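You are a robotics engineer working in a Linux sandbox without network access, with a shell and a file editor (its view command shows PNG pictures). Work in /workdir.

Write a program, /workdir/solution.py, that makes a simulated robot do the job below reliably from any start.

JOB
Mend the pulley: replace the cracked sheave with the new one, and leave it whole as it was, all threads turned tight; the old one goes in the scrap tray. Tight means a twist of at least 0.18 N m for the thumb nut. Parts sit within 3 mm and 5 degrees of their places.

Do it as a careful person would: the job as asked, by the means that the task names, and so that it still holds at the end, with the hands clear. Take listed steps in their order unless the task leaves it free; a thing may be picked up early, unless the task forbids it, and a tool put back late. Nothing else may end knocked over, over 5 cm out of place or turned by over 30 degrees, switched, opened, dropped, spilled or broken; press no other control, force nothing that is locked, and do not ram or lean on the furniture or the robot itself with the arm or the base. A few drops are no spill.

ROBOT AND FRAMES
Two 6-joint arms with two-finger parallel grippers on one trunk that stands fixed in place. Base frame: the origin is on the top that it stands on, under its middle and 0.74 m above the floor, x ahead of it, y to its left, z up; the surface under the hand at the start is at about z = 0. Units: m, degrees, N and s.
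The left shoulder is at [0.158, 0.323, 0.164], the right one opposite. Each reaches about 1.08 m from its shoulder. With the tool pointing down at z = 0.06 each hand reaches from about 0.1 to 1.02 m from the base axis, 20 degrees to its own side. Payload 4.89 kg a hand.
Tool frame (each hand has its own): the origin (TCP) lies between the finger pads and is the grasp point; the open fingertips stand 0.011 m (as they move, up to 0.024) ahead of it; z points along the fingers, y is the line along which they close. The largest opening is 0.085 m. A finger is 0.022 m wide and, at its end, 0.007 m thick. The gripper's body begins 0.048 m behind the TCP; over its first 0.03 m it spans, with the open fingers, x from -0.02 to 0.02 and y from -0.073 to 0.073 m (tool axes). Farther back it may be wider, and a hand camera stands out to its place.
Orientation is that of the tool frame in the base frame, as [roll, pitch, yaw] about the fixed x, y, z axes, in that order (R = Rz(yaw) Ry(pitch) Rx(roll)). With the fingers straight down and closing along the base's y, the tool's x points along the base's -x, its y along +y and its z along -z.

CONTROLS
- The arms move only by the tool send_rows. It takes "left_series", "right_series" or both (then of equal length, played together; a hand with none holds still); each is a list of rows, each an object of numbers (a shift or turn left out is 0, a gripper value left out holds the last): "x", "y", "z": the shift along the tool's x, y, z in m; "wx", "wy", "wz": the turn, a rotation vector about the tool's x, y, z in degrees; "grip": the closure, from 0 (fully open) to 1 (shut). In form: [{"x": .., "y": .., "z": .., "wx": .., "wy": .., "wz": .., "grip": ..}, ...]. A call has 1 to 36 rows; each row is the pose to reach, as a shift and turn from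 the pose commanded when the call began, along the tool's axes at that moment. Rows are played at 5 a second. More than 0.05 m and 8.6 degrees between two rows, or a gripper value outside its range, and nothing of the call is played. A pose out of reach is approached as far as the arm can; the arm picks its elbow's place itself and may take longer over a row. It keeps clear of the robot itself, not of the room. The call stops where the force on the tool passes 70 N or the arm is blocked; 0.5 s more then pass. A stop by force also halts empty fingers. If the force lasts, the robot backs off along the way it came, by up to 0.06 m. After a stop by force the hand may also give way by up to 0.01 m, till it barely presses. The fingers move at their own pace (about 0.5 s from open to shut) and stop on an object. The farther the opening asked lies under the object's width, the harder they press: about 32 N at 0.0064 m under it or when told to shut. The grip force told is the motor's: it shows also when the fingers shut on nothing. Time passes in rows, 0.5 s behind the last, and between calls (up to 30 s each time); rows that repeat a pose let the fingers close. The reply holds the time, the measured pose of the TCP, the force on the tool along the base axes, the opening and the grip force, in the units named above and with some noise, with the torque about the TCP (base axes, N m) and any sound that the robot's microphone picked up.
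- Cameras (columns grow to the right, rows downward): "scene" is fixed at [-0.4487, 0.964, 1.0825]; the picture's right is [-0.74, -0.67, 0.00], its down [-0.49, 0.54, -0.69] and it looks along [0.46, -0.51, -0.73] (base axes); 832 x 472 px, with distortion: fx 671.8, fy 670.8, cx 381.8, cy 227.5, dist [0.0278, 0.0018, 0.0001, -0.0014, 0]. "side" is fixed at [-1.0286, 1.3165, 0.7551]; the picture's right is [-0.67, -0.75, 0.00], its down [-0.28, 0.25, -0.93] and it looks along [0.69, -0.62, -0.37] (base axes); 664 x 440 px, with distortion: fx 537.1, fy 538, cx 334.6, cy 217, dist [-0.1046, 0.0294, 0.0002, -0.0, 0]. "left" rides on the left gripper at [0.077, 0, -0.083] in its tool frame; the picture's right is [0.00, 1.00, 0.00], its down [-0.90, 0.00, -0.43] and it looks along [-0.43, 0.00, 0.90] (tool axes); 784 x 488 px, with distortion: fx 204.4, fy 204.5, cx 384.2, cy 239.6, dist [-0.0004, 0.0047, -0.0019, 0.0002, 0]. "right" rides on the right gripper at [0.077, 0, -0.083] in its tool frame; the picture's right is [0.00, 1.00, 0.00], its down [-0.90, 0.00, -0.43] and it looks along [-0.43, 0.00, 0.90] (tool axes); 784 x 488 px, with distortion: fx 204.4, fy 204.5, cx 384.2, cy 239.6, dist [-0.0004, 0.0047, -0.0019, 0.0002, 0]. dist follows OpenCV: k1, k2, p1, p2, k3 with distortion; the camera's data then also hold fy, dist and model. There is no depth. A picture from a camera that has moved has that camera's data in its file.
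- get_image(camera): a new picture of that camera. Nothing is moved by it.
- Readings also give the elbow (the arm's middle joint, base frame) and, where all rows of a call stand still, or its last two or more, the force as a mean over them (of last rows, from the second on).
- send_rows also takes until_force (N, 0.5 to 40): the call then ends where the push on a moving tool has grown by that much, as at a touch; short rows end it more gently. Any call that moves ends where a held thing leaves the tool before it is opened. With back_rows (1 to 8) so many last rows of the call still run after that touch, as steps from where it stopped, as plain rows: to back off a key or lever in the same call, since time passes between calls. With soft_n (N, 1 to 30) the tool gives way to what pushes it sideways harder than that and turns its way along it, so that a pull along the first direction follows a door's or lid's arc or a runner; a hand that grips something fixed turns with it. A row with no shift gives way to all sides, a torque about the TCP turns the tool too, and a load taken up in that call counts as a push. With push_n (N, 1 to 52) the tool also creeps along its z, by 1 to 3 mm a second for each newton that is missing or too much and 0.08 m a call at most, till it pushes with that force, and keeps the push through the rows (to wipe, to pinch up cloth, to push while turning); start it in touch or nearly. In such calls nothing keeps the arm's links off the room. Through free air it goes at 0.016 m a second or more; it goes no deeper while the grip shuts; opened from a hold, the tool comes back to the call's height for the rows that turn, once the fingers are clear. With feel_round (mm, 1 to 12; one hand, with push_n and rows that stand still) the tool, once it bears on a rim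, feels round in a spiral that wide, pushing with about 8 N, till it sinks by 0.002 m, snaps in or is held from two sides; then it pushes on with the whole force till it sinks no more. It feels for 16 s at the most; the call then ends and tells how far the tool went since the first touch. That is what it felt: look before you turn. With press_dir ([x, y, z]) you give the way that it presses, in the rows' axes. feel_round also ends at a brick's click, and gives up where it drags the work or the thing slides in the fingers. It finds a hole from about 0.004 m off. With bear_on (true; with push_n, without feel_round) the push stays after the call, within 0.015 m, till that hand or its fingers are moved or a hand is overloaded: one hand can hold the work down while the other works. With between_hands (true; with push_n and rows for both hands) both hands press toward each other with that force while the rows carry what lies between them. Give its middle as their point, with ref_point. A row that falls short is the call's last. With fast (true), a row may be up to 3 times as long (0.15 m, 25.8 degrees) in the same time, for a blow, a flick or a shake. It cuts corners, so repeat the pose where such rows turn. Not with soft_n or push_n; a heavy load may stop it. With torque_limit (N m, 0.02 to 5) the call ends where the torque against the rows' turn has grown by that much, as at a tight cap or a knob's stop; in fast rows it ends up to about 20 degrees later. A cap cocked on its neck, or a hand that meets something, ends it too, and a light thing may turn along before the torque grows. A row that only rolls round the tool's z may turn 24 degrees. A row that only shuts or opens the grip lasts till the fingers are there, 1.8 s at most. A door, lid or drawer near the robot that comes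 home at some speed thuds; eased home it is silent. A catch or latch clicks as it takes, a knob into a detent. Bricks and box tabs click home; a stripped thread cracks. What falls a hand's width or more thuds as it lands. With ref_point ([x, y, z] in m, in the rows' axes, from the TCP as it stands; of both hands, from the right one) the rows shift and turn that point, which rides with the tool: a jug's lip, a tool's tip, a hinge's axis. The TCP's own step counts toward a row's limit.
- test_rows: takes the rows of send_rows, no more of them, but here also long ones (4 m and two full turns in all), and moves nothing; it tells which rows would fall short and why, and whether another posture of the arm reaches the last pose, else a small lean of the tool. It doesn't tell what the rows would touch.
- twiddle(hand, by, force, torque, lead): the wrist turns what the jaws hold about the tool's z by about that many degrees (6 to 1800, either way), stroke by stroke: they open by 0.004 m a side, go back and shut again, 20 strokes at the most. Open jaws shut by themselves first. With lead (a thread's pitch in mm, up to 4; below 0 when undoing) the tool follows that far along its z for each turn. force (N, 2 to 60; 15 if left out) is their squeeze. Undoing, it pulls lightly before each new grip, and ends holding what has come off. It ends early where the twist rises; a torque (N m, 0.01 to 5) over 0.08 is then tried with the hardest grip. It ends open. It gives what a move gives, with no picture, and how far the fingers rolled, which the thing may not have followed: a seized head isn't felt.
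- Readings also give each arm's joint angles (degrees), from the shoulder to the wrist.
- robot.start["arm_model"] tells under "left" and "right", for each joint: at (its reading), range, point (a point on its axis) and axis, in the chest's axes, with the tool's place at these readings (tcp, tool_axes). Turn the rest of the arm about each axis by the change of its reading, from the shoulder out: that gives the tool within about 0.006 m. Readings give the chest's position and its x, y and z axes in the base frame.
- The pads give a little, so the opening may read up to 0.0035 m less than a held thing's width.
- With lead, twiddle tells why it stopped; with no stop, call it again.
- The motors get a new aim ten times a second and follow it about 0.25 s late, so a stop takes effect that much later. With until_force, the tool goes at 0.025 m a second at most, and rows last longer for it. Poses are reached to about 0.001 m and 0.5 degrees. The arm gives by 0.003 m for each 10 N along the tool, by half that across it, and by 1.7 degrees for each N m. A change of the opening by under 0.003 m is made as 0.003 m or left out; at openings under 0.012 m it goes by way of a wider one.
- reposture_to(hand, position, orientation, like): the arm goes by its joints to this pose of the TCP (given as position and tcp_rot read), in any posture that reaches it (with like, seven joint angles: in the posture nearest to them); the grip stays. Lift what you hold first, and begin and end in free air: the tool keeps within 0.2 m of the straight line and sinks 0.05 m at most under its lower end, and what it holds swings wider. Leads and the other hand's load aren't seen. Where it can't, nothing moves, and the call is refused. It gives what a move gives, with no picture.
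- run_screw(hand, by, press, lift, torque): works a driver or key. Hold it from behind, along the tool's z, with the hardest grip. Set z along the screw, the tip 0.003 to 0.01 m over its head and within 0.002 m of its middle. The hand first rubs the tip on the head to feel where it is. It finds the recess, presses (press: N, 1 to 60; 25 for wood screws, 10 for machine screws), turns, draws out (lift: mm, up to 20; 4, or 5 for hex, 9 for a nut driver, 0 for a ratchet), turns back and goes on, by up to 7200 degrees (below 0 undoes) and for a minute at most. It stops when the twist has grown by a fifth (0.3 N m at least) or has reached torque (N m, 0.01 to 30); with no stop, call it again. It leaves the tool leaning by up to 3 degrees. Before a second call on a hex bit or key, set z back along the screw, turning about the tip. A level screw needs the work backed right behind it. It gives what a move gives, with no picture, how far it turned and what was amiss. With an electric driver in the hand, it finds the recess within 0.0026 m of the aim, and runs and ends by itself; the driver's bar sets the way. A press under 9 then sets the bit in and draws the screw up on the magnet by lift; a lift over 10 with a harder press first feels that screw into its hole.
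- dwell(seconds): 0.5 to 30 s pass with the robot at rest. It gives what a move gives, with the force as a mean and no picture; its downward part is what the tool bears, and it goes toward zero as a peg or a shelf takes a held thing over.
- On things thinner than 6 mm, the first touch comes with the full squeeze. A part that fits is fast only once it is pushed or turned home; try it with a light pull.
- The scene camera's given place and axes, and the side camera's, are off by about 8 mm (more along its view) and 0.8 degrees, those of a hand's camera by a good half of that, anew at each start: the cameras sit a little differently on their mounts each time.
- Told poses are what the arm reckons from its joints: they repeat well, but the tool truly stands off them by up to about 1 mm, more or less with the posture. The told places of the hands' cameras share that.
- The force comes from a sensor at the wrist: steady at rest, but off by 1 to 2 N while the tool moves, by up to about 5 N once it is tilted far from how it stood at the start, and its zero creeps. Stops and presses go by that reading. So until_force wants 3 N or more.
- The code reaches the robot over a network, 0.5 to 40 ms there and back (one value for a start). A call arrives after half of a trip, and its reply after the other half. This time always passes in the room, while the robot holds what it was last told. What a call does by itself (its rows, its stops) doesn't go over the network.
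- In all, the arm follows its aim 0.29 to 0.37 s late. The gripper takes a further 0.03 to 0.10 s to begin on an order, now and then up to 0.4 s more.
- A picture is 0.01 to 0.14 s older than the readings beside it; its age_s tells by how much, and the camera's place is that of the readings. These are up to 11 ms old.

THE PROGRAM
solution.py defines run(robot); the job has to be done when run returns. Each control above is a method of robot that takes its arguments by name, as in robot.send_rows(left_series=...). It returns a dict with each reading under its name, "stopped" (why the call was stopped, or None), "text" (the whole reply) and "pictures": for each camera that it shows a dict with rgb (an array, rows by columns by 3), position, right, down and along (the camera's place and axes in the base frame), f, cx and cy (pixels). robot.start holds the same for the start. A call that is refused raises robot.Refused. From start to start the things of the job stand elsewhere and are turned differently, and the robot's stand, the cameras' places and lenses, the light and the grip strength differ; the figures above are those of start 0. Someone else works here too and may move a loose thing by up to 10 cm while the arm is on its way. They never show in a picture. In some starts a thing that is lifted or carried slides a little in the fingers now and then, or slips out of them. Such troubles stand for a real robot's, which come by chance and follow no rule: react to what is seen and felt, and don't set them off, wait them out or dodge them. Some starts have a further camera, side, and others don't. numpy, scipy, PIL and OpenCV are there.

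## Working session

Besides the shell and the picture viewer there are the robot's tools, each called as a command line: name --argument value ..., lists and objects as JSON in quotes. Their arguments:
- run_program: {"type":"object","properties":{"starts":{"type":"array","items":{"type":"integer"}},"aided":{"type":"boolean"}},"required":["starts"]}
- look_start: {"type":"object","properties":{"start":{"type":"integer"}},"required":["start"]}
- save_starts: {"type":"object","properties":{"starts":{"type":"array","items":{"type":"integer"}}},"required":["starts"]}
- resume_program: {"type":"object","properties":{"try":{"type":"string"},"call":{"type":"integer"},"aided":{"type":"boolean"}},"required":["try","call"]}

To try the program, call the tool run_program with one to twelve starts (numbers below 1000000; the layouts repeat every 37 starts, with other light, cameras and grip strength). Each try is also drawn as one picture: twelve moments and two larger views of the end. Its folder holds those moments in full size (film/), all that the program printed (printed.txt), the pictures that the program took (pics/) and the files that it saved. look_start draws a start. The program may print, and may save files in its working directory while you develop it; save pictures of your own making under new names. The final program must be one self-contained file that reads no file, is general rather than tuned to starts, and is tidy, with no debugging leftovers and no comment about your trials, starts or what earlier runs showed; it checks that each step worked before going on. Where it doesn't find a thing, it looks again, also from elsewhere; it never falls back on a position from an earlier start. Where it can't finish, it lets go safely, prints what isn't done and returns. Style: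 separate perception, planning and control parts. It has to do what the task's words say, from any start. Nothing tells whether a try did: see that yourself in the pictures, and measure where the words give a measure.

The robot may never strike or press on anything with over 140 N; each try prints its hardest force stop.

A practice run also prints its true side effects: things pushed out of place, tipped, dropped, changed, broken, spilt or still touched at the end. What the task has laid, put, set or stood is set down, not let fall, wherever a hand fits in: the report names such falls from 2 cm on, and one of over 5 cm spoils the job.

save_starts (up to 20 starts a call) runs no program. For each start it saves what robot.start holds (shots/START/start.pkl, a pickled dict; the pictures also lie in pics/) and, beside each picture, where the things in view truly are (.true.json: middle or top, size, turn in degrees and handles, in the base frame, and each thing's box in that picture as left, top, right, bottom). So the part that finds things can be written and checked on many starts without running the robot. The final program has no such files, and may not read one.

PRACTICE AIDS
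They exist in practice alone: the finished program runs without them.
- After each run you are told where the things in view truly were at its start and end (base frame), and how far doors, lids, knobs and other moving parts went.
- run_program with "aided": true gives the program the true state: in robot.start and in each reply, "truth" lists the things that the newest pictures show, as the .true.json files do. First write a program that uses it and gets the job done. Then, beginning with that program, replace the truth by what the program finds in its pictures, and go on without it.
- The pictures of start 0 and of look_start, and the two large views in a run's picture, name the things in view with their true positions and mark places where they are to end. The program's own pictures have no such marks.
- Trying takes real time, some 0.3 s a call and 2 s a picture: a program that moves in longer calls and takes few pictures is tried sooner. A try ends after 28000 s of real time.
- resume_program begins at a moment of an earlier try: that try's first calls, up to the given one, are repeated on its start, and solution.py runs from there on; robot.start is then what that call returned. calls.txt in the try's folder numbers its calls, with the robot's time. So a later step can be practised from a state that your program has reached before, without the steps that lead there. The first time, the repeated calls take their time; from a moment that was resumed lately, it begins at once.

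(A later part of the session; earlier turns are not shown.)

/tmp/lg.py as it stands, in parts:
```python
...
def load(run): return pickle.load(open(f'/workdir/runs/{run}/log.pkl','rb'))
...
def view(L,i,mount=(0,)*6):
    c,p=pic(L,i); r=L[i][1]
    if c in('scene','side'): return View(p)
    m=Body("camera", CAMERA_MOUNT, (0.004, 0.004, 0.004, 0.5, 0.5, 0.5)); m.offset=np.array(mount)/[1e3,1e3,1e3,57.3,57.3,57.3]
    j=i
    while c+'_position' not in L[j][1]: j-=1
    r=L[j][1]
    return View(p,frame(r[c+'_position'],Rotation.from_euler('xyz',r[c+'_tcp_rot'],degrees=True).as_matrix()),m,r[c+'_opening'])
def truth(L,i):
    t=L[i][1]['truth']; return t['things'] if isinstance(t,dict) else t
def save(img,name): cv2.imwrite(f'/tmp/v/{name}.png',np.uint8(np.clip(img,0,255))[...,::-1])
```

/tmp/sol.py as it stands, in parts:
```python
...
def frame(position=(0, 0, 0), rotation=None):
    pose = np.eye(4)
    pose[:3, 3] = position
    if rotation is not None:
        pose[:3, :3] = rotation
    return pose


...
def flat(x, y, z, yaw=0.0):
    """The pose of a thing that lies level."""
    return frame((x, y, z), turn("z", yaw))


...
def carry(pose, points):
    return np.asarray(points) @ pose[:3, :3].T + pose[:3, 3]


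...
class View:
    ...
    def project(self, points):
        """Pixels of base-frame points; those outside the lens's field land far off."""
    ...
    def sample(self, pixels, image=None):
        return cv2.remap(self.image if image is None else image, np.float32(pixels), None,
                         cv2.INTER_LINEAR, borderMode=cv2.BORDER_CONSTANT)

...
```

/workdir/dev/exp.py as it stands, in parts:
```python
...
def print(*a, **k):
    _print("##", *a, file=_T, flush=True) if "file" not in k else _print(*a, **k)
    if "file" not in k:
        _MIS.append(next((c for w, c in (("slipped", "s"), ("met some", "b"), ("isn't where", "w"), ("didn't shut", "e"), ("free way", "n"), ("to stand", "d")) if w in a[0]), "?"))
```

```bash
cd /workdir; sed -n 1,380p src/e_task.py
```

```text
# ======================================================================================
# The job
# ======================================================================================

TIGHT, TIGHT_ENOUGH = 0.30, 0.22  # the twist aimed at and the least accepted; 0.18 is asked
CLOSE, FAR = 0.17, 0.36  # how far the camera is from what it looks at


class Job:
    def __init__(self, robot):
        self.robot, self.bench = robot, Bench()
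        self.left, self.right = self.hands = Hand(robot, "left"), Hand(robot, "right")
        self.cameras = [name for name in robot.start["pictures"] if name not in ("left", "right")]
        self.eyes = Perception(self.bench)
        self.planner = Planner(self.bench, [hand.arm for hand in self.hands])
        self.home = None

    def steps(self):
        return [("find the things", self.survey),
                ("take the pulley apart", self.take_apart),
                ("put the cracked sheave in the scrap tray", self.scrap_old_sheave),
                ("put the pulley together with the new sheave", self.put_together),
                ("turn the thumb nuts tight", self.tighten),
                ("leave the pulley in its place and check it", self.tidy_up)]

    def retry(self, action, *arguments, tries=4):
        """Do an action, again after each mishap."""
        for hand in self.hands:
            hand.arm.caution, hand.arm.dead_ends = 0.0, []
        for left in reversed(range(tries)):
            try:
                return action(*arguments)
            except Mishap as mishap:
                print(f"Mishap: {mishap}.")
                self.back_off()
                if not left:
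                    raise Trouble(str(mishap)) from mishap
                if isinstance(mishap, InTheWay):
                    with suppress(Mishap):
                        self.take_stock(mishap.hand, mishap.pose)

    # ---- Getting about ---------------------------------------------------------------

    def travel(self, hand, stance, opening=None):
        arm = hand.arm
        gripper = arm.gripper() if opening is None else np.vstack([arm.gripper(), arm.gripper(opening)])
        way = self.planner.route(arm, stance, gripper)
        if way is None and opening is not None:
            hand.open_to(opening)
            way = self.planner.route(arm, stance, arm.gripper())
        if way is None:
            arm.dead_ends.append(stance)
            raise NoWay(f"the {hand.name} hand finds no free way")
        for stop in way:
            hand.go(stop, opening, 0.04 if arm.load is None else 0.03)

    def hover(self, hand, pose, rise, opening=None):
        self.travel(hand, hand.arm.stances(shifted(pose, rise * UP))[0], opening)

    def rest(self, hand):
        if effort(hand.arm.stance, hand.arm.rest) > 0.02:
            self.travel(hand, hand.arm.rest)

    def use(self, hand):
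        """Make way for a hand."""
        other = self.left if hand is self.right else self.right
        try:
            self.rest(other)
        except NoWay:
            self.rest(hand)
            self.rest(other)
        return hand

    def back_off(self):
        """Let go of all that isn't carried, and come up from among the things."""
        for hand in self.hands:
            arm, part = hand.arm, hand.arm.load
            if part is not None and not hand.spans(part):
                landing = hand.pose @ arm.grip
                part.place, part.pose, part.fallen = "lost", flat(*landing[:2, 3], 0, yaw_of(landing)), True
                arm.load = arm.grip = hand.came_from = None
            if arm.load is None and hand.pose[2, 3] < OVER_PINS + 0.01:
                hand.open_to(min(arm.opening + 0.012, 0.085))
        for action, hand in itertools.product((Hand.retreat, self.come_up, self.work_free), self.hands):
            with suppress(Mishap):
                action(hand)

    def come_up(self, hand):
        arm = hand.arm
        for _ in range(int((OVER_PINS + 0.032 - hand.pose[2, 3]) / 0.01)):
            higher = shifted(hand.aim, 0.01 * UP)
            if hand.pose[2, 3] > 0.06 and (self.planner.clearance(arm, arm.stance, arm.gripper())[0] > ROOM
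                                           or arm.solve(arm.stances(higher)).slack[0] < 0):
                break
            hand.play([higher])

    def work_free(self, hand):
        for _ in range(4):
            if (stance := self.planner.way_out(hand.arm)) is None:
                break
            hand.go(stance, pace=0.01)

    # ---- Looking ---------------------------------------------------------------------

    def view_of(self, hand, target, distance, without=()):
        """A picture of a place by a hand's camera, or None if the hand can't look there."""
        stance = self.planner.viewpoint(hand.arm, target, distance, without)
        if stance is None:
            return None
        self.travel(hand, stance, None if hand.arm.load else 0.085)
        return hand.look()

    def fixed_views(self):
        return [View(self.robot.get_image(camera=name)["pictures"][name]) for name in self.cameras]

    def overviews(self, near):
        """Ever wider looks round a place and then all over the table: view, centre and span."""
        busy = any(hand.arm.load for hand in self.hands)
        base = self.left.arm.shoulder[:2]
        places = [np.array(near[:2]), np.array([0.25, 0.1]), np.array([0.25, -0.2]),
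                  *(base + offset for offset in ((0.22, 0), (0, -0.2), (-0.16, 0), (0.05, 0.22)))]
        for place in places:
            hand = self.left if np.linalg.norm(place - base) < 0.23 else self.right
            if not busy or hand.arm.load:
                view = self.view_of(self.use(hand), np.append(place, 0.02), FAR, ["pulley"])
                if view is not None:
                    yield view, place, 0.22

    def see_pulley(self, view, span=0.12, centre=None, also=()):
        """Look for the pulley in a view. Where someone has moved it, that is its place from then on."""
        before = self.bench.pulley
        found = self.eyes.pulley(view, before[:2, 3] if centre is None else centre, span,
                                 ON_TABLE if self.right.calibrated and view.mount is self.right.mount else ANY_HEIGHT, also)
        if found and self.home is not None and apart(before, self.bench.pulley) > 0.03:
            self.home = self.bench.pulley @ inverse(before) @ self.home
        return found

    def find_pulley(self):
        """Look at the pulley closely, after a search if need be; gives its bodies."""
        bench, wider = self.bench, self.overviews(self.bench.pulley[:, 3])
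        for _ in range(6):
            before = bench.pulley
            view = self.view_of(self.use(self.right), carry(before, (0, 0, 0.045)), CLOSE, ["pulley"])
            found = view is not None and self.see_pulley(view)
            if found and apart(before, bench.pulley) < 0.03:
                return found[0]
            if not found and not any(self.see_pulley(view, span, centre) for view, centre, span in wider):
                break
        raise Trouble("the pulley can't be found")

    def see_loose(self, hand, view, part, centre):
        if hand.calibrated:
            return self.eyes.part_anyhow(view, part, centre, 0.12)
        return self.eyes.part(view, part, centre, 0.12, ANY_HEIGHT)

    def inspect(self, part, sighting):
        """Look closely whether a part lies where it seems to; near the pulley it may lie high up."""
        bench = self.bench
        pose = flat(sighting.x, sighting.y, bench.ground((sighting.x, sighting.y)), sighting.yaw)
        target = carry(pose, (0, 0, 0.045 if apart(pose, bench.pulley) < 0.12 else part.height))
        for hand in sorted(self.hands, key=lambda hand: hand is not (self.hand_for(part, pose) or self.right)):
            view = self.view_of(self.use(hand), target, CLOSE, [part, "pulley", "lid"])
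            if view is not None:
                if self.see_loose(hand, view, part, pose[:2, 3]):
                    part.place = "loose"
                break
        return part.place == "loose"

    def look_round(self, part):
        """Look for a part from all sides of where it was lost."""
        hand = self.use(self.right)
        for stance in self.planner.ring_of_views(hand.arm, np.append(part.pose[:2, 3], 0.045), ["pulley"]):
            self.travel(hand, stance, 0.085)
            if self.see_loose(hand, hand.look(), part, part.pose[:2, 3]):
                part.place = "loose"
                break
        return part.place == "loose"

    def take_stock(self, hand, pose):
        """Look again at the things round a place where something was in the way."""
        bench = self.bench
        view = None if bench.pulley is None else self.view_of(hand, np.append(pose[:2, 3], 0.03), 0.25, ["pulley"])
        if view is not None:
            if hand is self.right and apart(bench.pulley, pose) < 0.2:
                self.see_pulley(view)
            for part in bench.at("loose"):
                if apart(part.pose, pose) < 0.2:
                    self.see_loose(hand, view, part, part.pose[:2, 3])

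    def fell_home(self, part):
        """Whether a lost part has dropped onto its place in the pulley."""
        bench, lost_at = self.bench, part.pose
        covered = any(other.seat[2, 3] > part.seat[2, 3] for other in bench.at("pulley"))
        if covered or apart(lost_at, bench.pulley @ part.seat) > 0.05:
            return False
        part.place, part.raised = "pulley", THREAD * (part.shape == "nut")
        view = self.view_of(self.use(self.right), carry(bench.pulley @ part.seat, (0, 0, part.height)), CLOSE, ["pulley"])
        found = view is not None and self.see_pulley(view)
        if not found or found[0][part].support < 0.4:
            part.place, part.pose, part.raised = "lost", lost_at, 0.0
        return part.place == "pulley"

    def find_part(self, part, sightings=()):
        """Find a part whose place isn't known, beginning with these sightings."""
        part.place, part.askew = "lost", False
        if part.pose is not None:
            last = Sighting(1.0, *part.pose[:2, 3], yaw_of(part.pose))
            if self.fell_home(part) or self.inspect(part, last) or self.look_round(part):
                return
        near = self.left.arm.shoulder + (0.22, 0, 0) if part.pose is None else part.pose[:, 3]
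        further = (self.eyes.sightings(view, part, centre, span)[:2] for view, centre, span in self.overviews(near))
        vain = []
        for sighting in itertools.chain(sightings, itertools.chain.from_iterable(further)):
            if sighting.score > 0.5 and all(np.hypot(sighting.x - s.x, sighting.y - s.y) > 0.03 for s in vain):
                if self.inspect(part, sighting):
                    return
                vain.append(sighting)
        raise Trouble(f"the {part.name} can't be found")

    def find_tray(self):
        bench = self.bench
        if bench.tray is not None:
            view = self.view_of(self.use(self.right), carry(bench.tray, (0, 0, TRAY_TOP)), 0.15, ["lid"])
            if view is not None and self.eyes.tray(view, bench.tray[:2, 3], 0.12):
                return
        if not any(self.eyes.tray(*look) for look in self.overviews((0.25, -0.2))):
            raise Trouble("the scrap tray can't be found")

    def calibrate(self, hand, part=None):
        """Learn how a hand's camera sits on its mount, from views round the pulley or a part."""
        pose = self.bench.pulley if part is None else part.pose
        findings = []
        for stance in self.planner.ring_of_views(hand.arm, carry(pose, (0, 0, 0.045 if part is None else part.height)),
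                                                 [part or "pulley"]):
            self.travel(hand, stance, 0.085)
            view = hand.look()
            found = self.see_pulley(view) if part is None else self.eyes.part(view, part, pose[:2, 3], 0.12, ANY_HEIGHT)
            if found:
                findings.append((view, *found))
        hand.calibrated = len(findings) >= 3 and self.eyes.calibrate(findings)
        if not hand.calibrated:
            raise Mishap(f"the views of the {hand.name} camera disagree")

    def survey(self):
        bench, right = self.bench, self.right
        for hand in self.hands:
            hand.rise(CRUISE - hand.pose[2, 3], 0.03)
        self.retry(self.rest, self.left)
        for place in ((0.28, 0.08), (0.36, 0.0), (0.22, -0.08)):
            self.retry(self.hover, right, frame((*place, CRUISE), pointing_down(0)), 0.0)
            view = right.look()
            if self.eyes.room([view]) and self.see_pulley(view, 0.22, bench.mat[:2, 3]):
                break
        else:
            raise Trouble("the pulley on its mat can't be found")
        self.eyes.tray(view, (bench.mat[0, 3], -0.15), 0.22)
        base = self.left.arm.shoulder[:2]
        sightings = [s for v in (view, *self.fixed_views()) for s in self.eyes.sightings(v, bench.spare, base, 0.4)[:2]]
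        self.retry(self.calibrate, right)
        self.eyes.room([view])
        self.retry(self.find_pulley)
        self.home = bench.pulley
        if bench.tray is None:
            self.retry(self.find_tray)
        self.retry(self.find_part, bench.spare, sorted(sightings, reverse=True)[:3])
        self.bring(bench.spare, "loose")

    # ---- Taking and putting ----------------------------------------------------------

    def within_easy_reach(self, part):
        planner = self.planner
        grip = planner.grip(self.right.arm, part, part.pose, False, True, planner.at_rest(self.left.arm))
        return grip is not None and not part.askew and not self.bench.in_tray(part.pose[:2, 3])

    def hand_for(self, part, pose):
        """The hand that can take a loose part there: the right one if it can."""
        for hand in (self.right, self.left):
            if self.planner.grip(hand.arm, part, pose, False, False, self.planner.at_rest(hand.arm.other)) is not None:
                return hand
        return None

    def bring(self, part, place):
        """Take a part to the "pulley", to the "tray", or to lie "loose" within easy reach."""
        for _ in range(7):
            if self.retry(self.advance, part, place, tries=8):
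                return
        raise Trouble(f"the {part.name} doesn't get to its place")

    def advance(self, part, place):
        """Move a part one stage toward its place; True if it is there."""
        def arrived():
            return part.place == place and (self.within_easy_reach(part) if place == "loose" else not part.fallen)

        if part.place == "lost":
            self.find_part(part)
        if place == "tray" and part.place == "loose" and self.bench.in_tray(part.pose[:2, 3]) and not self.hand_for(part, part.pose):
            part.place, part.fallen = "tray", False
        if arrived():
            return True
        if part.place != "hand":
            self.take(part)
        hand = self.left if self.left.arm.load else self.right
        plain = hand.arm.grip[2, 2] < -0.99 and abs(hand.arm.grip[0, 3]) < 0.012 and not part.askew
        if place == "loose" or hand is self.left or not plain:
            self.park(hand)
        elif place == "tray":
            self.scrap()
        else:
            self.fit_in()
        return arrived()

    def reach_for(self, part):
        """Bring a hand over a part and see from there where it is; gives the hand and its grip."""
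        confirmed = False
        for _ in range(5):
            in_pulley, before = part.place == "pulley", part.pose
            hand = self.right if in_pulley else self.hand_for(part, before)
            if hand is None:
                self.shove(part)
                continue
            if not self.use(hand).calibrated:
                self.calibrate(hand, part)
            plain = not in_pulley and hand is self.right and self.within_easy_reach(part)
            grip = self.planner.grip(hand.arm, part, before, in_pulley, plain)
            if grip is None:
                if not in_pulley or not self.make_room():
                    raise Trouble(f"the {part.name} is out of reach")
                continue
            self.hover(hand, before @ inverse(grip), self.planner.rise_for(part, before, in_pulley), wide_for(part))
            view = hand.look()
            seen = self.see_pulley(view) if in_pulley else self.see_loose(hand, view, part, before[:2, 3])
            if not seen and not confirmed:
                self.find_pulley() if in_pulley else self.find_part(part)
                confirmed = apart(before, part.pose) < 0.004
            elif (apart(before, part.pose) < 0.012 and abs(part.pose[2, 3] - before[2, 3]) < 0.008
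                  and angle_between(before, part.pose) < (6 if part.askew else 12)):
                return hand, grip
        raise Mishap(f"the {part.name} isn't where it was seen")

    def shove(self, part):
        """Push a part out of a place where the fingers don't get round it, and find it again."""
        for means, hand in itertools.product((self.planner.topple, self.planner.shove), (self.right, self.left)):
            if (plan := means(hand.arm, part)) is not None:
                break
        else:
            raise Trouble(f"the {part.name} is out of reach")
        start, shift = plan
        self.hover(self.use(hand), start, OVER_PINS, 0.0)
        self.come_down(hand, part, start)
        if hand.play([shifted(start, step) for step in np.linspace(0, shift, 30)], until_force=8.0):
            part.bumps.append(start)
        moved = hand.pose[:3, 3] - start[:3, 3]
        part.place, part.pose, part.fallen = "lost", shifted(part.pose, moved), True
        hand.slide(shifted(hand.aim, -0.01 * shift / np.linalg.norm(shift)))
        hand.rise(OVER_PINS)
        self.find_part(part)

    def come_down(self, hand, part, pose):
        """Lower the fingers round or beside a part, to this tool pose."""
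        hand.slide(at_height(pose, hand.aim[2, 3]))
        if hand.lower(ladder((hand.pose[2, 3] - pose[2, 3], 0.004)), 5.0) and hand.pose[2, 3] > pose[2, 3] + 0.002:
            if part.place == "loose":
                part.bumps.append(pose)
            raise InTheWay(f"the fingers met something on their way to the {part.name}", hand, pose)

    def grasp(self, hand, part):
        if not hand.shut_on(part):
            if part.raised == THREAD and hand.arm.opening < part.width:
                part.place, part.fallen = "lost", True
            raise Mishap(f"the fingers didn't shut on the {part.name}")

    def take(self, part):
        hand, grip = self.reach_for(part)
        in_pulley = part.place == "pulley"
        self.come_down(hand, part, part.pose @ inverse(grip))
        if in_pulley and part.shape == "nut":
            self.unscrew(part)
            grip = grip_on(part, 0)
```

```bash
cd /workdir; sed -n 380,740p src/e_task.py
```

```text
            grip = grip_on(part, 0)
        else:
            self.grasp(hand, part)
        hand.arm.load, hand.arm.grip = part, grip
        part.place, part.raised, part.bumps = "hand", 0.0, []
        hand.rise(self.planner.rise_for(part, hand.pose @ grip, in_pulley), 0.008)

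    def let_go(self, hand, opening, steady):
        """Open the fingers round a part that stands on something, and come up.

        If it doesn't stand steadily, it has to be sought afresh.
        """
        part, landed = hand.arm.load, hand.pose @ hand.arm.grip
        tips_over = part.is_plate and tilt_of(landed) > 45
        part.place = "loose" if steady and not tips_over else "lost"
        part.pose, part.bumps = part.settled(landed, self.bench.ground(landed[:2, 3])), []
        part.fallen, part.askew = part.askew or not steady, tilt_of(part.pose) > 45
        hand.open_to(opening)
        if tips_over:
            hand.slide(hand.aim @ frame(-0.04 * UP), 0.005)
        hand.rise(0.05)

    def set_down(self, hand, pose, opening):
        """Lower the held part from over this pose till it stands, and let go.

        If it meets the ground amiss time and again, it isn't held as was thought.
        """
        part, grip = hand.arm.load, hand.arm.grip
        height = (hand.pose @ grip)[2, 3] - pose[2, 3]
        touched = hand.lower(ladder((height - 0.006, 0.004), (0.01, 0.0013)), 4.0)
        if not touched or (hand.pose @ grip)[2, 3] > pose[2, 3] + 0.008:
            part.bumps.append(hand.pose)
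            if len(part.bumps) > 2:
                self.let_go(hand, opening, False)
            raise InTheWay(f"the {part.name} didn't come to stand where it should", hand, pose)
        self.let_go(hand, opening, True)

    def park(self, hand):
        part, pose = hand.arm.load, self.planner.parking(hand.arm)
        if pose is None:
            raise Trouble(f"there is no room for the {part.name}")
        self.hover(hand, pose @ inverse(hand.arm.grip), 0.045)
        self.set_down(hand, pose, wide_for(part))

    def scrap(self):
        hand = self.right
        part, opening = hand.arm.load, hand.arm.load.width + 0.008
        self.find_tray()
        pose = self.planner.tray_place(hand.arm, opening)
        if pose is None:
            raise Trouble("the scrap tray is out of reach")
        self.hover(hand, pose @ inverse(hand.arm.grip), 0.045)
        self.set_down(hand, pose, opening)
        self.find_tray()
        if not self.bench.in_tray(part.pose[:2, 3]):
            raise Mishap("the scrap tray isn't where it was seen")
        part.place = "tray"

    def seat_for(self, part):
        """The pose that the held part is to have in the pulley, or None if the hand can't get there."""
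        planner, arm = self.planner, self.right.arm
        seat = shifted(self.bench.pulley @ part.seat, THREAD * (part.shape == "nut") * UP)
        rise, yaws = planner.rise_for(part, seat, True), planner.seat_yaws(part)
        if part.is_plate:
            fits = planner.workable(arm, [seat @ inverse(arm.grip)], arm.gripper(wide_for(part)), rise, ["pulley"])
            return seat if fits[0] else None
        costs = 0.003 * np.abs(wrap(yaws, 180))
        return planner.turned_for(arm, seat, yaws, rise, ["pulley"], wide_for(part), costs)

    def line_up(self, part):
        """See the held part and the pulley in one picture; gives the part's pose in the pulley."""
        hand, arm, bench = self.right, self.right.arm, self.bench
        confirmed = False
        for _ in range(4):
            before, seat = bench.pulley, self.seat_for(part)
            if seat is None:
                self.park(hand)
                self.make_room()
                raise Mishap(f"the {part.name} couldn't be brought over the pulley")
            over = shifted(seat @ inverse(arm.grip), self.planner.rise_for(part, seat, True) * UP)
            self.hover(hand, over if part.shape == "nut" else self.planner.side_view(arm, over), 0.0)
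            view = hand.look()
            held = self.eyes.in_hand(view, part, arm.grip)
            if not self.see_pulley(view, also=[held]) and not confirmed:
                self.find_pulley()
                confirmed = apart(before, bench.pulley) < 0.004
            elif apart(before, bench.pulley) < 0.012 and angle_between(before, bench.pulley) < 12:
                if held.support > 0.45:
                    arm.grip = inverse(view.tool) @ held.pose
                return bench.pulley @ inverse(before) @ seat
        raise Mishap("the pulley isn't where it was seen")

    def push_down(self, hand, tool):
        """Lower a held part toward a tool pose, pushing past the pins' chamfers; gives the height left."""
        for force, beyond in ((10.0, 0.0015), (16.0, 0.004), (16.0, 0.004)):
            way = hand.aim[2, 3] - tool[2, 3] + beyond
            ends = min(0.008, way), min(0.005, max(way - 0.008, 0))
            if way > 0.0005:
                hand.lower(ladder((ends[0], 0.0015), (way - sum(ends), 0.004), (ends[1], 0.0015)), force)
            if hand.pose[2, 3] - tool[2, 3] < 0.0022:
                break
        return hand.pose[2, 3] - tool[2, 3]

    def fit_in(self):
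        """Lower the held part over the pins, feeling round for them if it stands on their tops."""
        hand, arm = self.right, self.right.arm
        part = arm.load
        seat = self.line_up(part)
        pins = self.bench.pulley[2, 3] + (STUD_TOP if part.is_plate or part.shape == "nut" else AXLE_TOP)
        entry = pins - seat[2, 3] + 0.003
        self.hover(hand, seat @ inverse(arm.grip), self.planner.rise_for(part, seat, True))
        step = 0.0012 if part.is_plate else 0.0018
        for x, y in ((0, 0), (1, 0), (-1, 0), (0, 1), (0, -1)):
            tool = seat @ frame((step * x, step * y, 0)) @ inverse(arm.grip)
            hand.slide(shifted(tool, entry * UP), 0.01)
            height = self.push_down(hand, tool)
            if height < min(0.0045, (pins - seat[2, 3]) / 2):
                part.place, part.raised, part.fallen = "pulley", THREAD * (part.shape == "nut"), False
                part.pose = flat(*seat[:3, 3], yaw_of(self.bench.pulley))
                hand.open_to(wide_for(part))
                hand.rise(self.planner.rise_for(part, seat, True))
                return
            hand.rise(tool[2, 3] + entry - hand.aim[2, 3], 0.006)
        raise Mishap(f"the {part.name} didn't go over the pins")

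    # ---- Moving the pulley -----------------------------------------------------------

    def top_plate(self):
        plates = [part for part in self.bench.at("pulley") if part.is_plate]
        return max(plates, key=lambda part: part.seat[2, 3], default=Part("base plate", "shell", 0, 0))

    def slide_pulley(self, goal):
        """Shift the pulley by its top plate, held just clear of the mat."""
        bench, hand, plate = self.bench, self.right, self.top_plate()
        grip = self.planner.pulley_grip(plate, bench.pulley, goal)
        if grip is None:
            return False
        before, held = bench.pulley, plate.seat @ inverse(grip)
        self.hover(self.use(hand), before @ held, self.planner.rise_for(plate, before @ plate.seat, True), wide_for(plate))
        if not self.see_pulley(hand.look()) or apart(before, bench.pulley) > 0.012:
            self.find_pulley()
            raise Mishap("the pulley isn't where it was seen")
        self.come_down(hand, plate, bench.pulley @ held)
        self.grasp(hand, plate)
        lift = max(bench.pulley[2, 3], goal[2, 3]) + 0.003
        try:
            hand.rise(lift - bench.pulley[2, 3])
            hand.slide(at_height(goal, lift) @ held, 0.005, until_force=15.0)
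        finally:
            there = hand.pose @ inverse(held)
            bench.pulley = flat(*there[:2, 3], goal[2, 3], yaw_of(there))
            hand.lower(ladder((lift - goal[2, 3] + 0.001, 0.001)), 7.0)
        hand.open_to(wide_for(plate))
        hand.rise(self.planner.rise_for(plate, bench.pulley @ plate.seat, True))
        self.find_pulley()
        return True

    def make_room(self):
        """Shift the pulley if it stands where the hands can't work on it; True if it was shifted."""
        if self.planner.suits(self.bench.pulley):
            return False
        self.use(self.right)
        goal = self.planner.work_place(self.top_plate())
        if goal is None or not self.slide_pulley(goal):
            raise Trouble("there is no room to work on the pulley")
        return True

    # ---- The nuts --------------------------------------------------------------------

    def unscrew(self, nut):
        """With the fingers round a nut, turn it off its stud; ends holding it."""
        hand = self.right
        if nut.raised == THREAD:
            self.grasp(hand, nut)
            if not hand.is_anchored():
                return
            hand.open_to(nut.width + 0.01)
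        low, high = self.planner.roll_range(nut.pose)
        if high - low < 40:
            raise Mishap(f"there is no room to turn the {nut.name}")
        for _ in range(80):
            hand.roll_to(high)
            self.grasp(hand, nut)
            due = (THREAD - nut.raised) / NUT_PITCH * 360 + 300
            turned = -hand.roll_to(max(low, high - due), NUT_PITCH)
            nut.raised = min(THREAD, nut.raised + turned / 360 * NUT_PITCH)
            if turned > due - 20 and not hand.is_anchored():
                return
            hand.open_to(nut.width + 0.01)
        raise Trouble(f"the {nut.name} doesn't come off")

    def run_down(self, nut):
        """Lay a nut on its stud and turn it down to just short of its seat."""
        self.bring(nut, "pulley")
        hand, grip = self.reach_for(nut)
        low, high = self.planner.roll_range(nut.pose)
        if high - low < 40:
            raise Mishap(f"there is no room to turn the {nut.name}")
        self.come_down(hand, nut, nut.pose @ inverse(grip))
        while (due := nut.raised / NUT_PITCH * 360) > 10:
            hand.roll_to(low)
            self.grasp(hand, nut)
            if due > 300:
                stroke = min(high - low, due - 280)
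                turned = hand.roll_to(low + stroke, NUT_PITCH)
            else:
                stroke = min(high - low, due)
                turned = hand.roll_to(low + stroke, NUT_PITCH, 9.0, torque_limit=0.05)
            nut.raised = 0.0 if turned < stroke - 10 else max(0.0, nut.raised - turned / 360 * NUT_PITCH)
            hand.open_to(nut.width + 0.01)
        if self.feel_height(nut) > 0.6 * THREAD:
            nut.raised, nut.fallen, nut.askew = THREAD, True, True
            raise Mishap(f"the {nut.name} hasn't taken the thread")
        hand.rise(0.015)

    def feel_height(self, nut):
        """From where the fingers stand round a nut, feel with their tips how far it is over its seat."""
        hand, opening = self.right, 0.013
        level = self.bench.ground(self.bench.pulley[:2, 3]) + nut.seat[2, 3] + NUT_TOP + finger_tip(opening)
        hand.rise(level + THREAD + 0.004 - hand.aim[2, 3])
        hand.open_to(opening)
        hand.lower(ladder((THREAD + 0.007, 0.0013)), 4.0)
        return hand.pose[2, 3] - level

    def wind(self, hand, nut):
        """With both hands on the nuts, turn one of them tight; gives the twist reached."""
        centre, middle = carry(self.bench.pulley @ nut.seat, (0, 0, PLATE_TOP)), hand.aim
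        peak, strained = 0.0, 0
        for _ in range(14):
            hand.open_to(nut.width + 0.012)
            hand.slide(swung(middle, centre, SWEEP / 2))
            hand.wait()
            zero, turned = hand.twist_about(centre), 0.0
            self.grasp(hand, nut)
            felt = [0.0]
            while turned < SWEEP - 1 and min(felt[-2:]) < TIGHT - 0.04:
                step = min(SWEEP - turned, 11.0 if max(peak, felt[-1]) < 0.08 else 4.0)
                hand.swing(centre, -step)
                turned += step
                felt.append(hand.twist_about(centre) - zero)
            peak = max(peak, *map(min, felt, felt[1:]))
            strained += peak > 0.12
            if peak >= TIGHT - 0.04 or strained >= 3:
                break
        hand.open_to(nut.width + 0.012)
        hand.slide(middle)
        return peak

    def tighten_both(self):
        self.find_pulley()
        self.make_room()
        pulley, holds = self.bench.pulley, self.planner.two_hands(self.bench.pulley)
        if holds is None:
            raise Trouble("both hands can't reach the nuts")
        team = [(hand, *hold) for hand, hold in zip(self.hands, holds)]
        self.use(self.left)
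        for hand, nut, grip in team:
            self.hover(hand, pulley @ nut.seat @ inverse(grip), 0.035, wide_for(nut))
        if self.see_pulley(self.right.look()) and (apart(pulley, self.bench.pulley) > 0.005
                                                   or angle_between(pulley, self.bench.pulley) > 5):
            raise Mishap("the pulley isn't where it was seen")
        team.reverse()
        for hand, nut, grip in team:
            self.come_down(hand, nut, pulley @ nut.seat @ inverse(grip))
            self.grasp(hand, nut)
        for hand, nut, _ in team:
            twist_felt = self.wind(hand, nut)
            if twist_felt < TIGHT_ENOUGH:
                raise Mishap(f"the {nut.name} took a twist of only {twist_felt:.2f} N m")
            print(f"The {nut.name} is tight: {twist_felt:.2f} N m.")
            if hand is team[0][0]:
                self.grasp(hand, nut)
        for hand, nut, _ in team:
            hand.open_to(wide_for(nut))
        for hand, _, _ in team:
            hand.rise(0.035)

    # ---- The steps -------------------------------------------------------------------

    def is_cracked(self, sheave):
        """Look at the uppermost sheave in the pulley, and note if it is the one to be changed."""
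        bench = self.bench
        if sheave.shape == "sheave":
            view = self.view_of(self.use(self.right), carry(bench.pulley @ sheave.seat, SHEAVE_TOP * UP), CLOSE, ["pulley"])
            if view is not None and self.see_pulley(view) and self.eyes.is_discoloured(view, sheave):
                bench.layers[0].shape, sheave.shape, bench.spare.seat = "sheave", "cracked sheave", sheave.seat
        return sheave.shape == "cracked sheave"

    def take_apart(self):
        bench = self.bench
        self.retry(self.make_room)
        for part in (*bench.nuts, *bench.layers[::-1]):
            if "sheave" in part.shape and self.retry(self.is_cracked, part):
                break
            self.bring(part, "loose")

    def scrap_old_sheave(self):
        self.bring(next(part for part in self.bench.layers if part.shape == "cracked sheave"), "tray")

    def put_together(self):
        bench = self.bench
        for part in bench.layers:
            self.bring(bench.spare if part.shape == "cracked sheave" else part, "pulley")
        for nut in bench.nuts:
            self.retry(self.run_down, nut)

    def tighten(self):
        self.retry(self.tighten_both)

    def tidy_up(self):
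        bench = self.bench
        bodies = self.retry(self.find_pulley)
        amiss = [part.name for part in bench.at("pulley") if bodies[part].seen > 15 and bodies[part].support < 0.3]
        for _ in range(2):
            if apart(bench.pulley, self.home) > 0.003 or angle_between(bench.pulley, self.home) > 3:
                self.retry(self.slide_pulley, self.home)
        if amiss:
            raise Trouble(f"not seen in place: {', '.join(amiss)}")

    def put_away(self, hand):
        """Set down what a hand still holds, if need be straight below it."""
        with suppress(Trouble):
            self.retry(lambda: hand.arm.load and self.park(hand))
        if hand.arm.load is not None:
            hand.lower(np.linspace(0, hand.pose[2, 3], 36), 4.0)
            self.let_go(hand, wide_for(hand.arm.load), False)

    def leave(self):
        """Let go of everything, and take both hands out of the way."""
        self.back_off()
        for hand in self.hands:
            self.put_away(hand)
        self.retry(self.use, self.right)
        self.retry(self.rest, self.right)


def run(robot):
    job = Job(robot)
    steps = job.steps()
    try:
        while steps:
            steps[0][1]()
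            steps.pop(0)
        print("The pulley is mended.")
    except Exception as trouble:  # whatever stops the job, the hands have to let go
        print(f"Stopped: {trouble}. Not done: {'; '.join(name for name, _ in steps)}.")
    try:
        job.leave()
    except Trouble as trouble:
        print(f"The hands couldn't be taken clear: {trouble}.")
```

```bash
cd /workdir; sed -n 560,650p src/c_plan.py; cat > /tmp/eye0.py <<'E'
from lg import *
tiles=[]
for run in ['033_start37','033_start12','033_start31','033_start14','033_start1','033_start3']:
    L=load(run)
    idx=[i for i,(n,r) in enumerate(L) if n=='get_image' and 'right' in r['pictures']]
    for i in idx[1:6:2]:
        v=view(L,i)
        t=[t for t in truth(L,i) if t['name']=='pulley shell']
        if not t: continue
        t=t[0]
        pose=flat(t['centre'][0],t['centre'][1],0.003,t['yaw']+180)@frame((-0.0205,0,0))
        x,y=np.mgrid[-130:130,-50:50]*0.001
        img=v.sample(v.project(carry(pose,np.dstack([x,y,0*x+0.0045]))))
        tiles.append(np.rot90(img))
    print(run,t)
tiles=tiles[:18]
rows=[np.hstack(tiles[k:k+3]) for k in range(0,len(tiles)-2,3)]
save(cv2.resize(np.vstack(rows),None,fx=1.6,fy=1.6),'eye')
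E
cd /tmp; python3 eye0.py
```

```text
    def side_view(self, arm, over):
        """A tool pose beside `over` from which both the held part and the pulley are seen."""
        poses = [over @ frame((x, y, z)) for z in (0, -0.03) for x, y in ((-0.04, -0.08), (-0.04, 0.08), (-0.11, 0))]
        costs = np.array([0, 0, 0.2, 0.3, 0.3, 0.5])
        best = self.easiest(arm, poses, arm.gripper(), 0.0, (), costs)
        return over if best is None else poses[best]

    # ---- Turning the nuts ------------------------------------------------------------

    def roll_range(self, nut_pose, beside=None):
        """The widest stretch of the right arm's last joint that is free over a nut."""
        arm, nut, rolls = self.right, self.bench.nuts[0], np.arange(-160, 161, 10)
        stances = np.tile(arm.stances(nut_pose @ inverse(grip_on(nut, 0))), (len(rolls), 1))
        stances[:, 5] = rolls
        free = self.workable(arm, arm.solve(stances).tool, gripper_balls(wide_for(nut)),
                             self.rise_for(nut, nut_pose, True), ["pulley"], beside)
        runs = [[roll for roll, _ in run] for ok, run in itertools.groupby(zip(rolls, free), lambda pair: pair[1]) if ok]
        widest = max(runs, key=len, default=[0])
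        return widest[0], widest[-1]

    def two_hands(self, pulley):
        """For each arm a nut and a grip on it, leaning apart, with room for a stroke; or None."""
        nuts = sorted(self.bench.nuts, key=lambda nut: -(pulley @ nut.seat)[1, 3])
        gripper, nobody = gripper_balls(wide_for(nuts[0])), np.array([[0, 0, 9.0, 0]])
        options = []
        for arm, nut in zip((self.left, self.right), nuts):
            seat, inward, found = pulley @ nut.seat, 180 * (nut.seat[0, 3] > 0), []
            for aside, tilt in itertools.product((0, -20, 20, -40, 40, -60, 60), (14, 20, 8, 26, 3)):
                grip = grip_on(nut, inward + aside, tilt)
                stroke = [seat @ flat(0, 0, 0, a) @ inverse(grip) for a in np.linspace(-SWEEP / 2, SWEEP / 2, 5)]
                if self.workable(arm, stroke, gripper, 0.035, ["pulley"], nobody).all():
                    found.append((abs(aside) + 2 * abs(tilt - 15), nut, grip, stroke))
            options.append(found)
        for pair in sorted(itertools.product(*options), key=lambda pair: pair[0][0] + pair[1][0])[:80]:
            holders = [arm.bulk(arm.stances(option[3][2]), gripper) for arm, option in zip((self.left, self.right), pair)]
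            if all(self.workable(arm, option[3], gripper, 0.035, ["pulley"], holder).all()
                   for arm, option, holder in zip((self.left, self.right), pair, holders[::-1])):
                return [option[1:3] for option in pair]
        return None

    # ---- Room to work on the pulley --------------------------------------------------

    def suits(self, pulley):
        """Whether every step of the job can be done with the pulley at this pose."""
        beside, plate = self.at_rest(self.left), self.bench.layers[1]
        poses = [pulley @ flat(0, 0, PLATE_TOP, yaw) @ inverse(grip_on(plate, 0)) for yaw in (0, 180)]
        return (self.workable(self.right, poses, gripper_balls(wide_for(plate)), OVER_PINS - PLATE_TOP, ["pulley"], beside).any()
                and all(np.ptp(self.roll_range(pulley @ nut.seat, beside)) >= 150 for nut in self.bench.nuts)
                and self.two_hands(pulley) is not None)

    def pulley_grip(self, plate, *poses):
        """A grip on the top plate that the right hand can keep with the pulley at all these poses."""
        grips = [grip_on(plate, yaw, tilt, along) for along in (0, -0.02, 0.02, -0.035, 0.035)
                 for tilt in (0, -15, 15) for yaw in (0, 180)]
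        good = np.all([self.workable(self.right, [pose @ plate.seat @ inverse(grip) for grip in grips],
                                     gripper_balls(wide_for(plate)), self.rise_for(plate, pose @ plate.seat, True), ["pulley"])
                       for pose in poses], 0)
        return grips[np.argmax(good)] if good.any() else None

    def work_place(self, plate):
        """The nearest pose on the mat that suits the job and that the pulley can be slid to."""
        bench, line = self.bench, np.arange(-0.15, 0.151, 0.015)
        posts = np.vstack([self.fixed_posts, bench.posts(["pulley"])])
        spine = [(x, 0, 0) for x in np.linspace(-EYE_X + 0.01, EYE_X - 0.01, 7)]

        def gap(pose):
            return gap_to_posts(np.column_stack([carry(pose, spine), np.full(7, PLATE_RADIUS)]), posts)

        def moved(x, y, yaw):
            return shifted(swung(bench.pulley, bench.pulley[:2, 3], yaw), (x, y, 0))

        moves = sorted(itertools.product(line, line, (0, -15, 15, -30, 30, -45, 45)),
                       key=lambda move: np.hypot(*move[:2]) + 0.001 * abs(move[2]))
        tried = 0
        for move in moves:
            pose = moved(*move)
            way = [moved(*np.multiply(move, share)) for share in (0.25, 0.5, 0.75)]
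            if (bench.mat_margin(carry(pose, spine[1:-1])).min() < PLATE_RADIUS or gap(pose) < 0.02
                    or min(map(gap, way)) < min(gap(bench.pulley), 0.01) - 0.001):
                continue
            if self.suits(pose) and self.pulley_grip(plate, bench.pulley, *way, pose) is not None:
                return pose
            if (tried := tried + 1) > 300:
                break
        return None
033_start37 {'name': 'pulley shell', 'centre': [0.12, 0.159, 0.037], 'size': [0.169, 0.056, 0.069], 'yaw': -55.0, 'tilt': 0, 'foot_top_z': [0.002, 0.071]}
033_start12 {'name': 'pulley shell', 'centre': [0.194, 0.083, 0.037], 'size': [0.169, 0.056, 0.069], 'yaw': -66.0, 'tilt': 0, 'foot_top_z': [0.002, 0.071]}
033_start31 {'name': 'pulley shell', 'centre': [0.311, 0.087, 0.037], 'size': [0.169, 0.056, 0.069], 'yaw': -82.0, 'tilt': 0, 'foot_top_z': [0.002, 0.071]}
033_start14 {'name': 'pulley shell', 'centre': [0.262, 0.035, 0.037], 'size': [0.169, 0.056, 0.069], 'yaw': -106.0, 'tilt': 0, 'foot_top_z': [0.002, 0.071]}
033_start1 {'name': 'pulley shell', 'centre': [0.121, 0.102, 0.037], 'size': [0.169, 0.056, 0.069], 'yaw': -94.0, 'tilt': 0, 'foot_top_z': [0.002, 0.071]}
033_start3 {'name': 'pulley shell', 'centre': [0.323, 0.181, 0.037], 'size': [0.169, 0.056, 0.069], 'yaw': -130.0, 'tilt': 0, 'foot_top_z': [0.002, 0.071]}
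```

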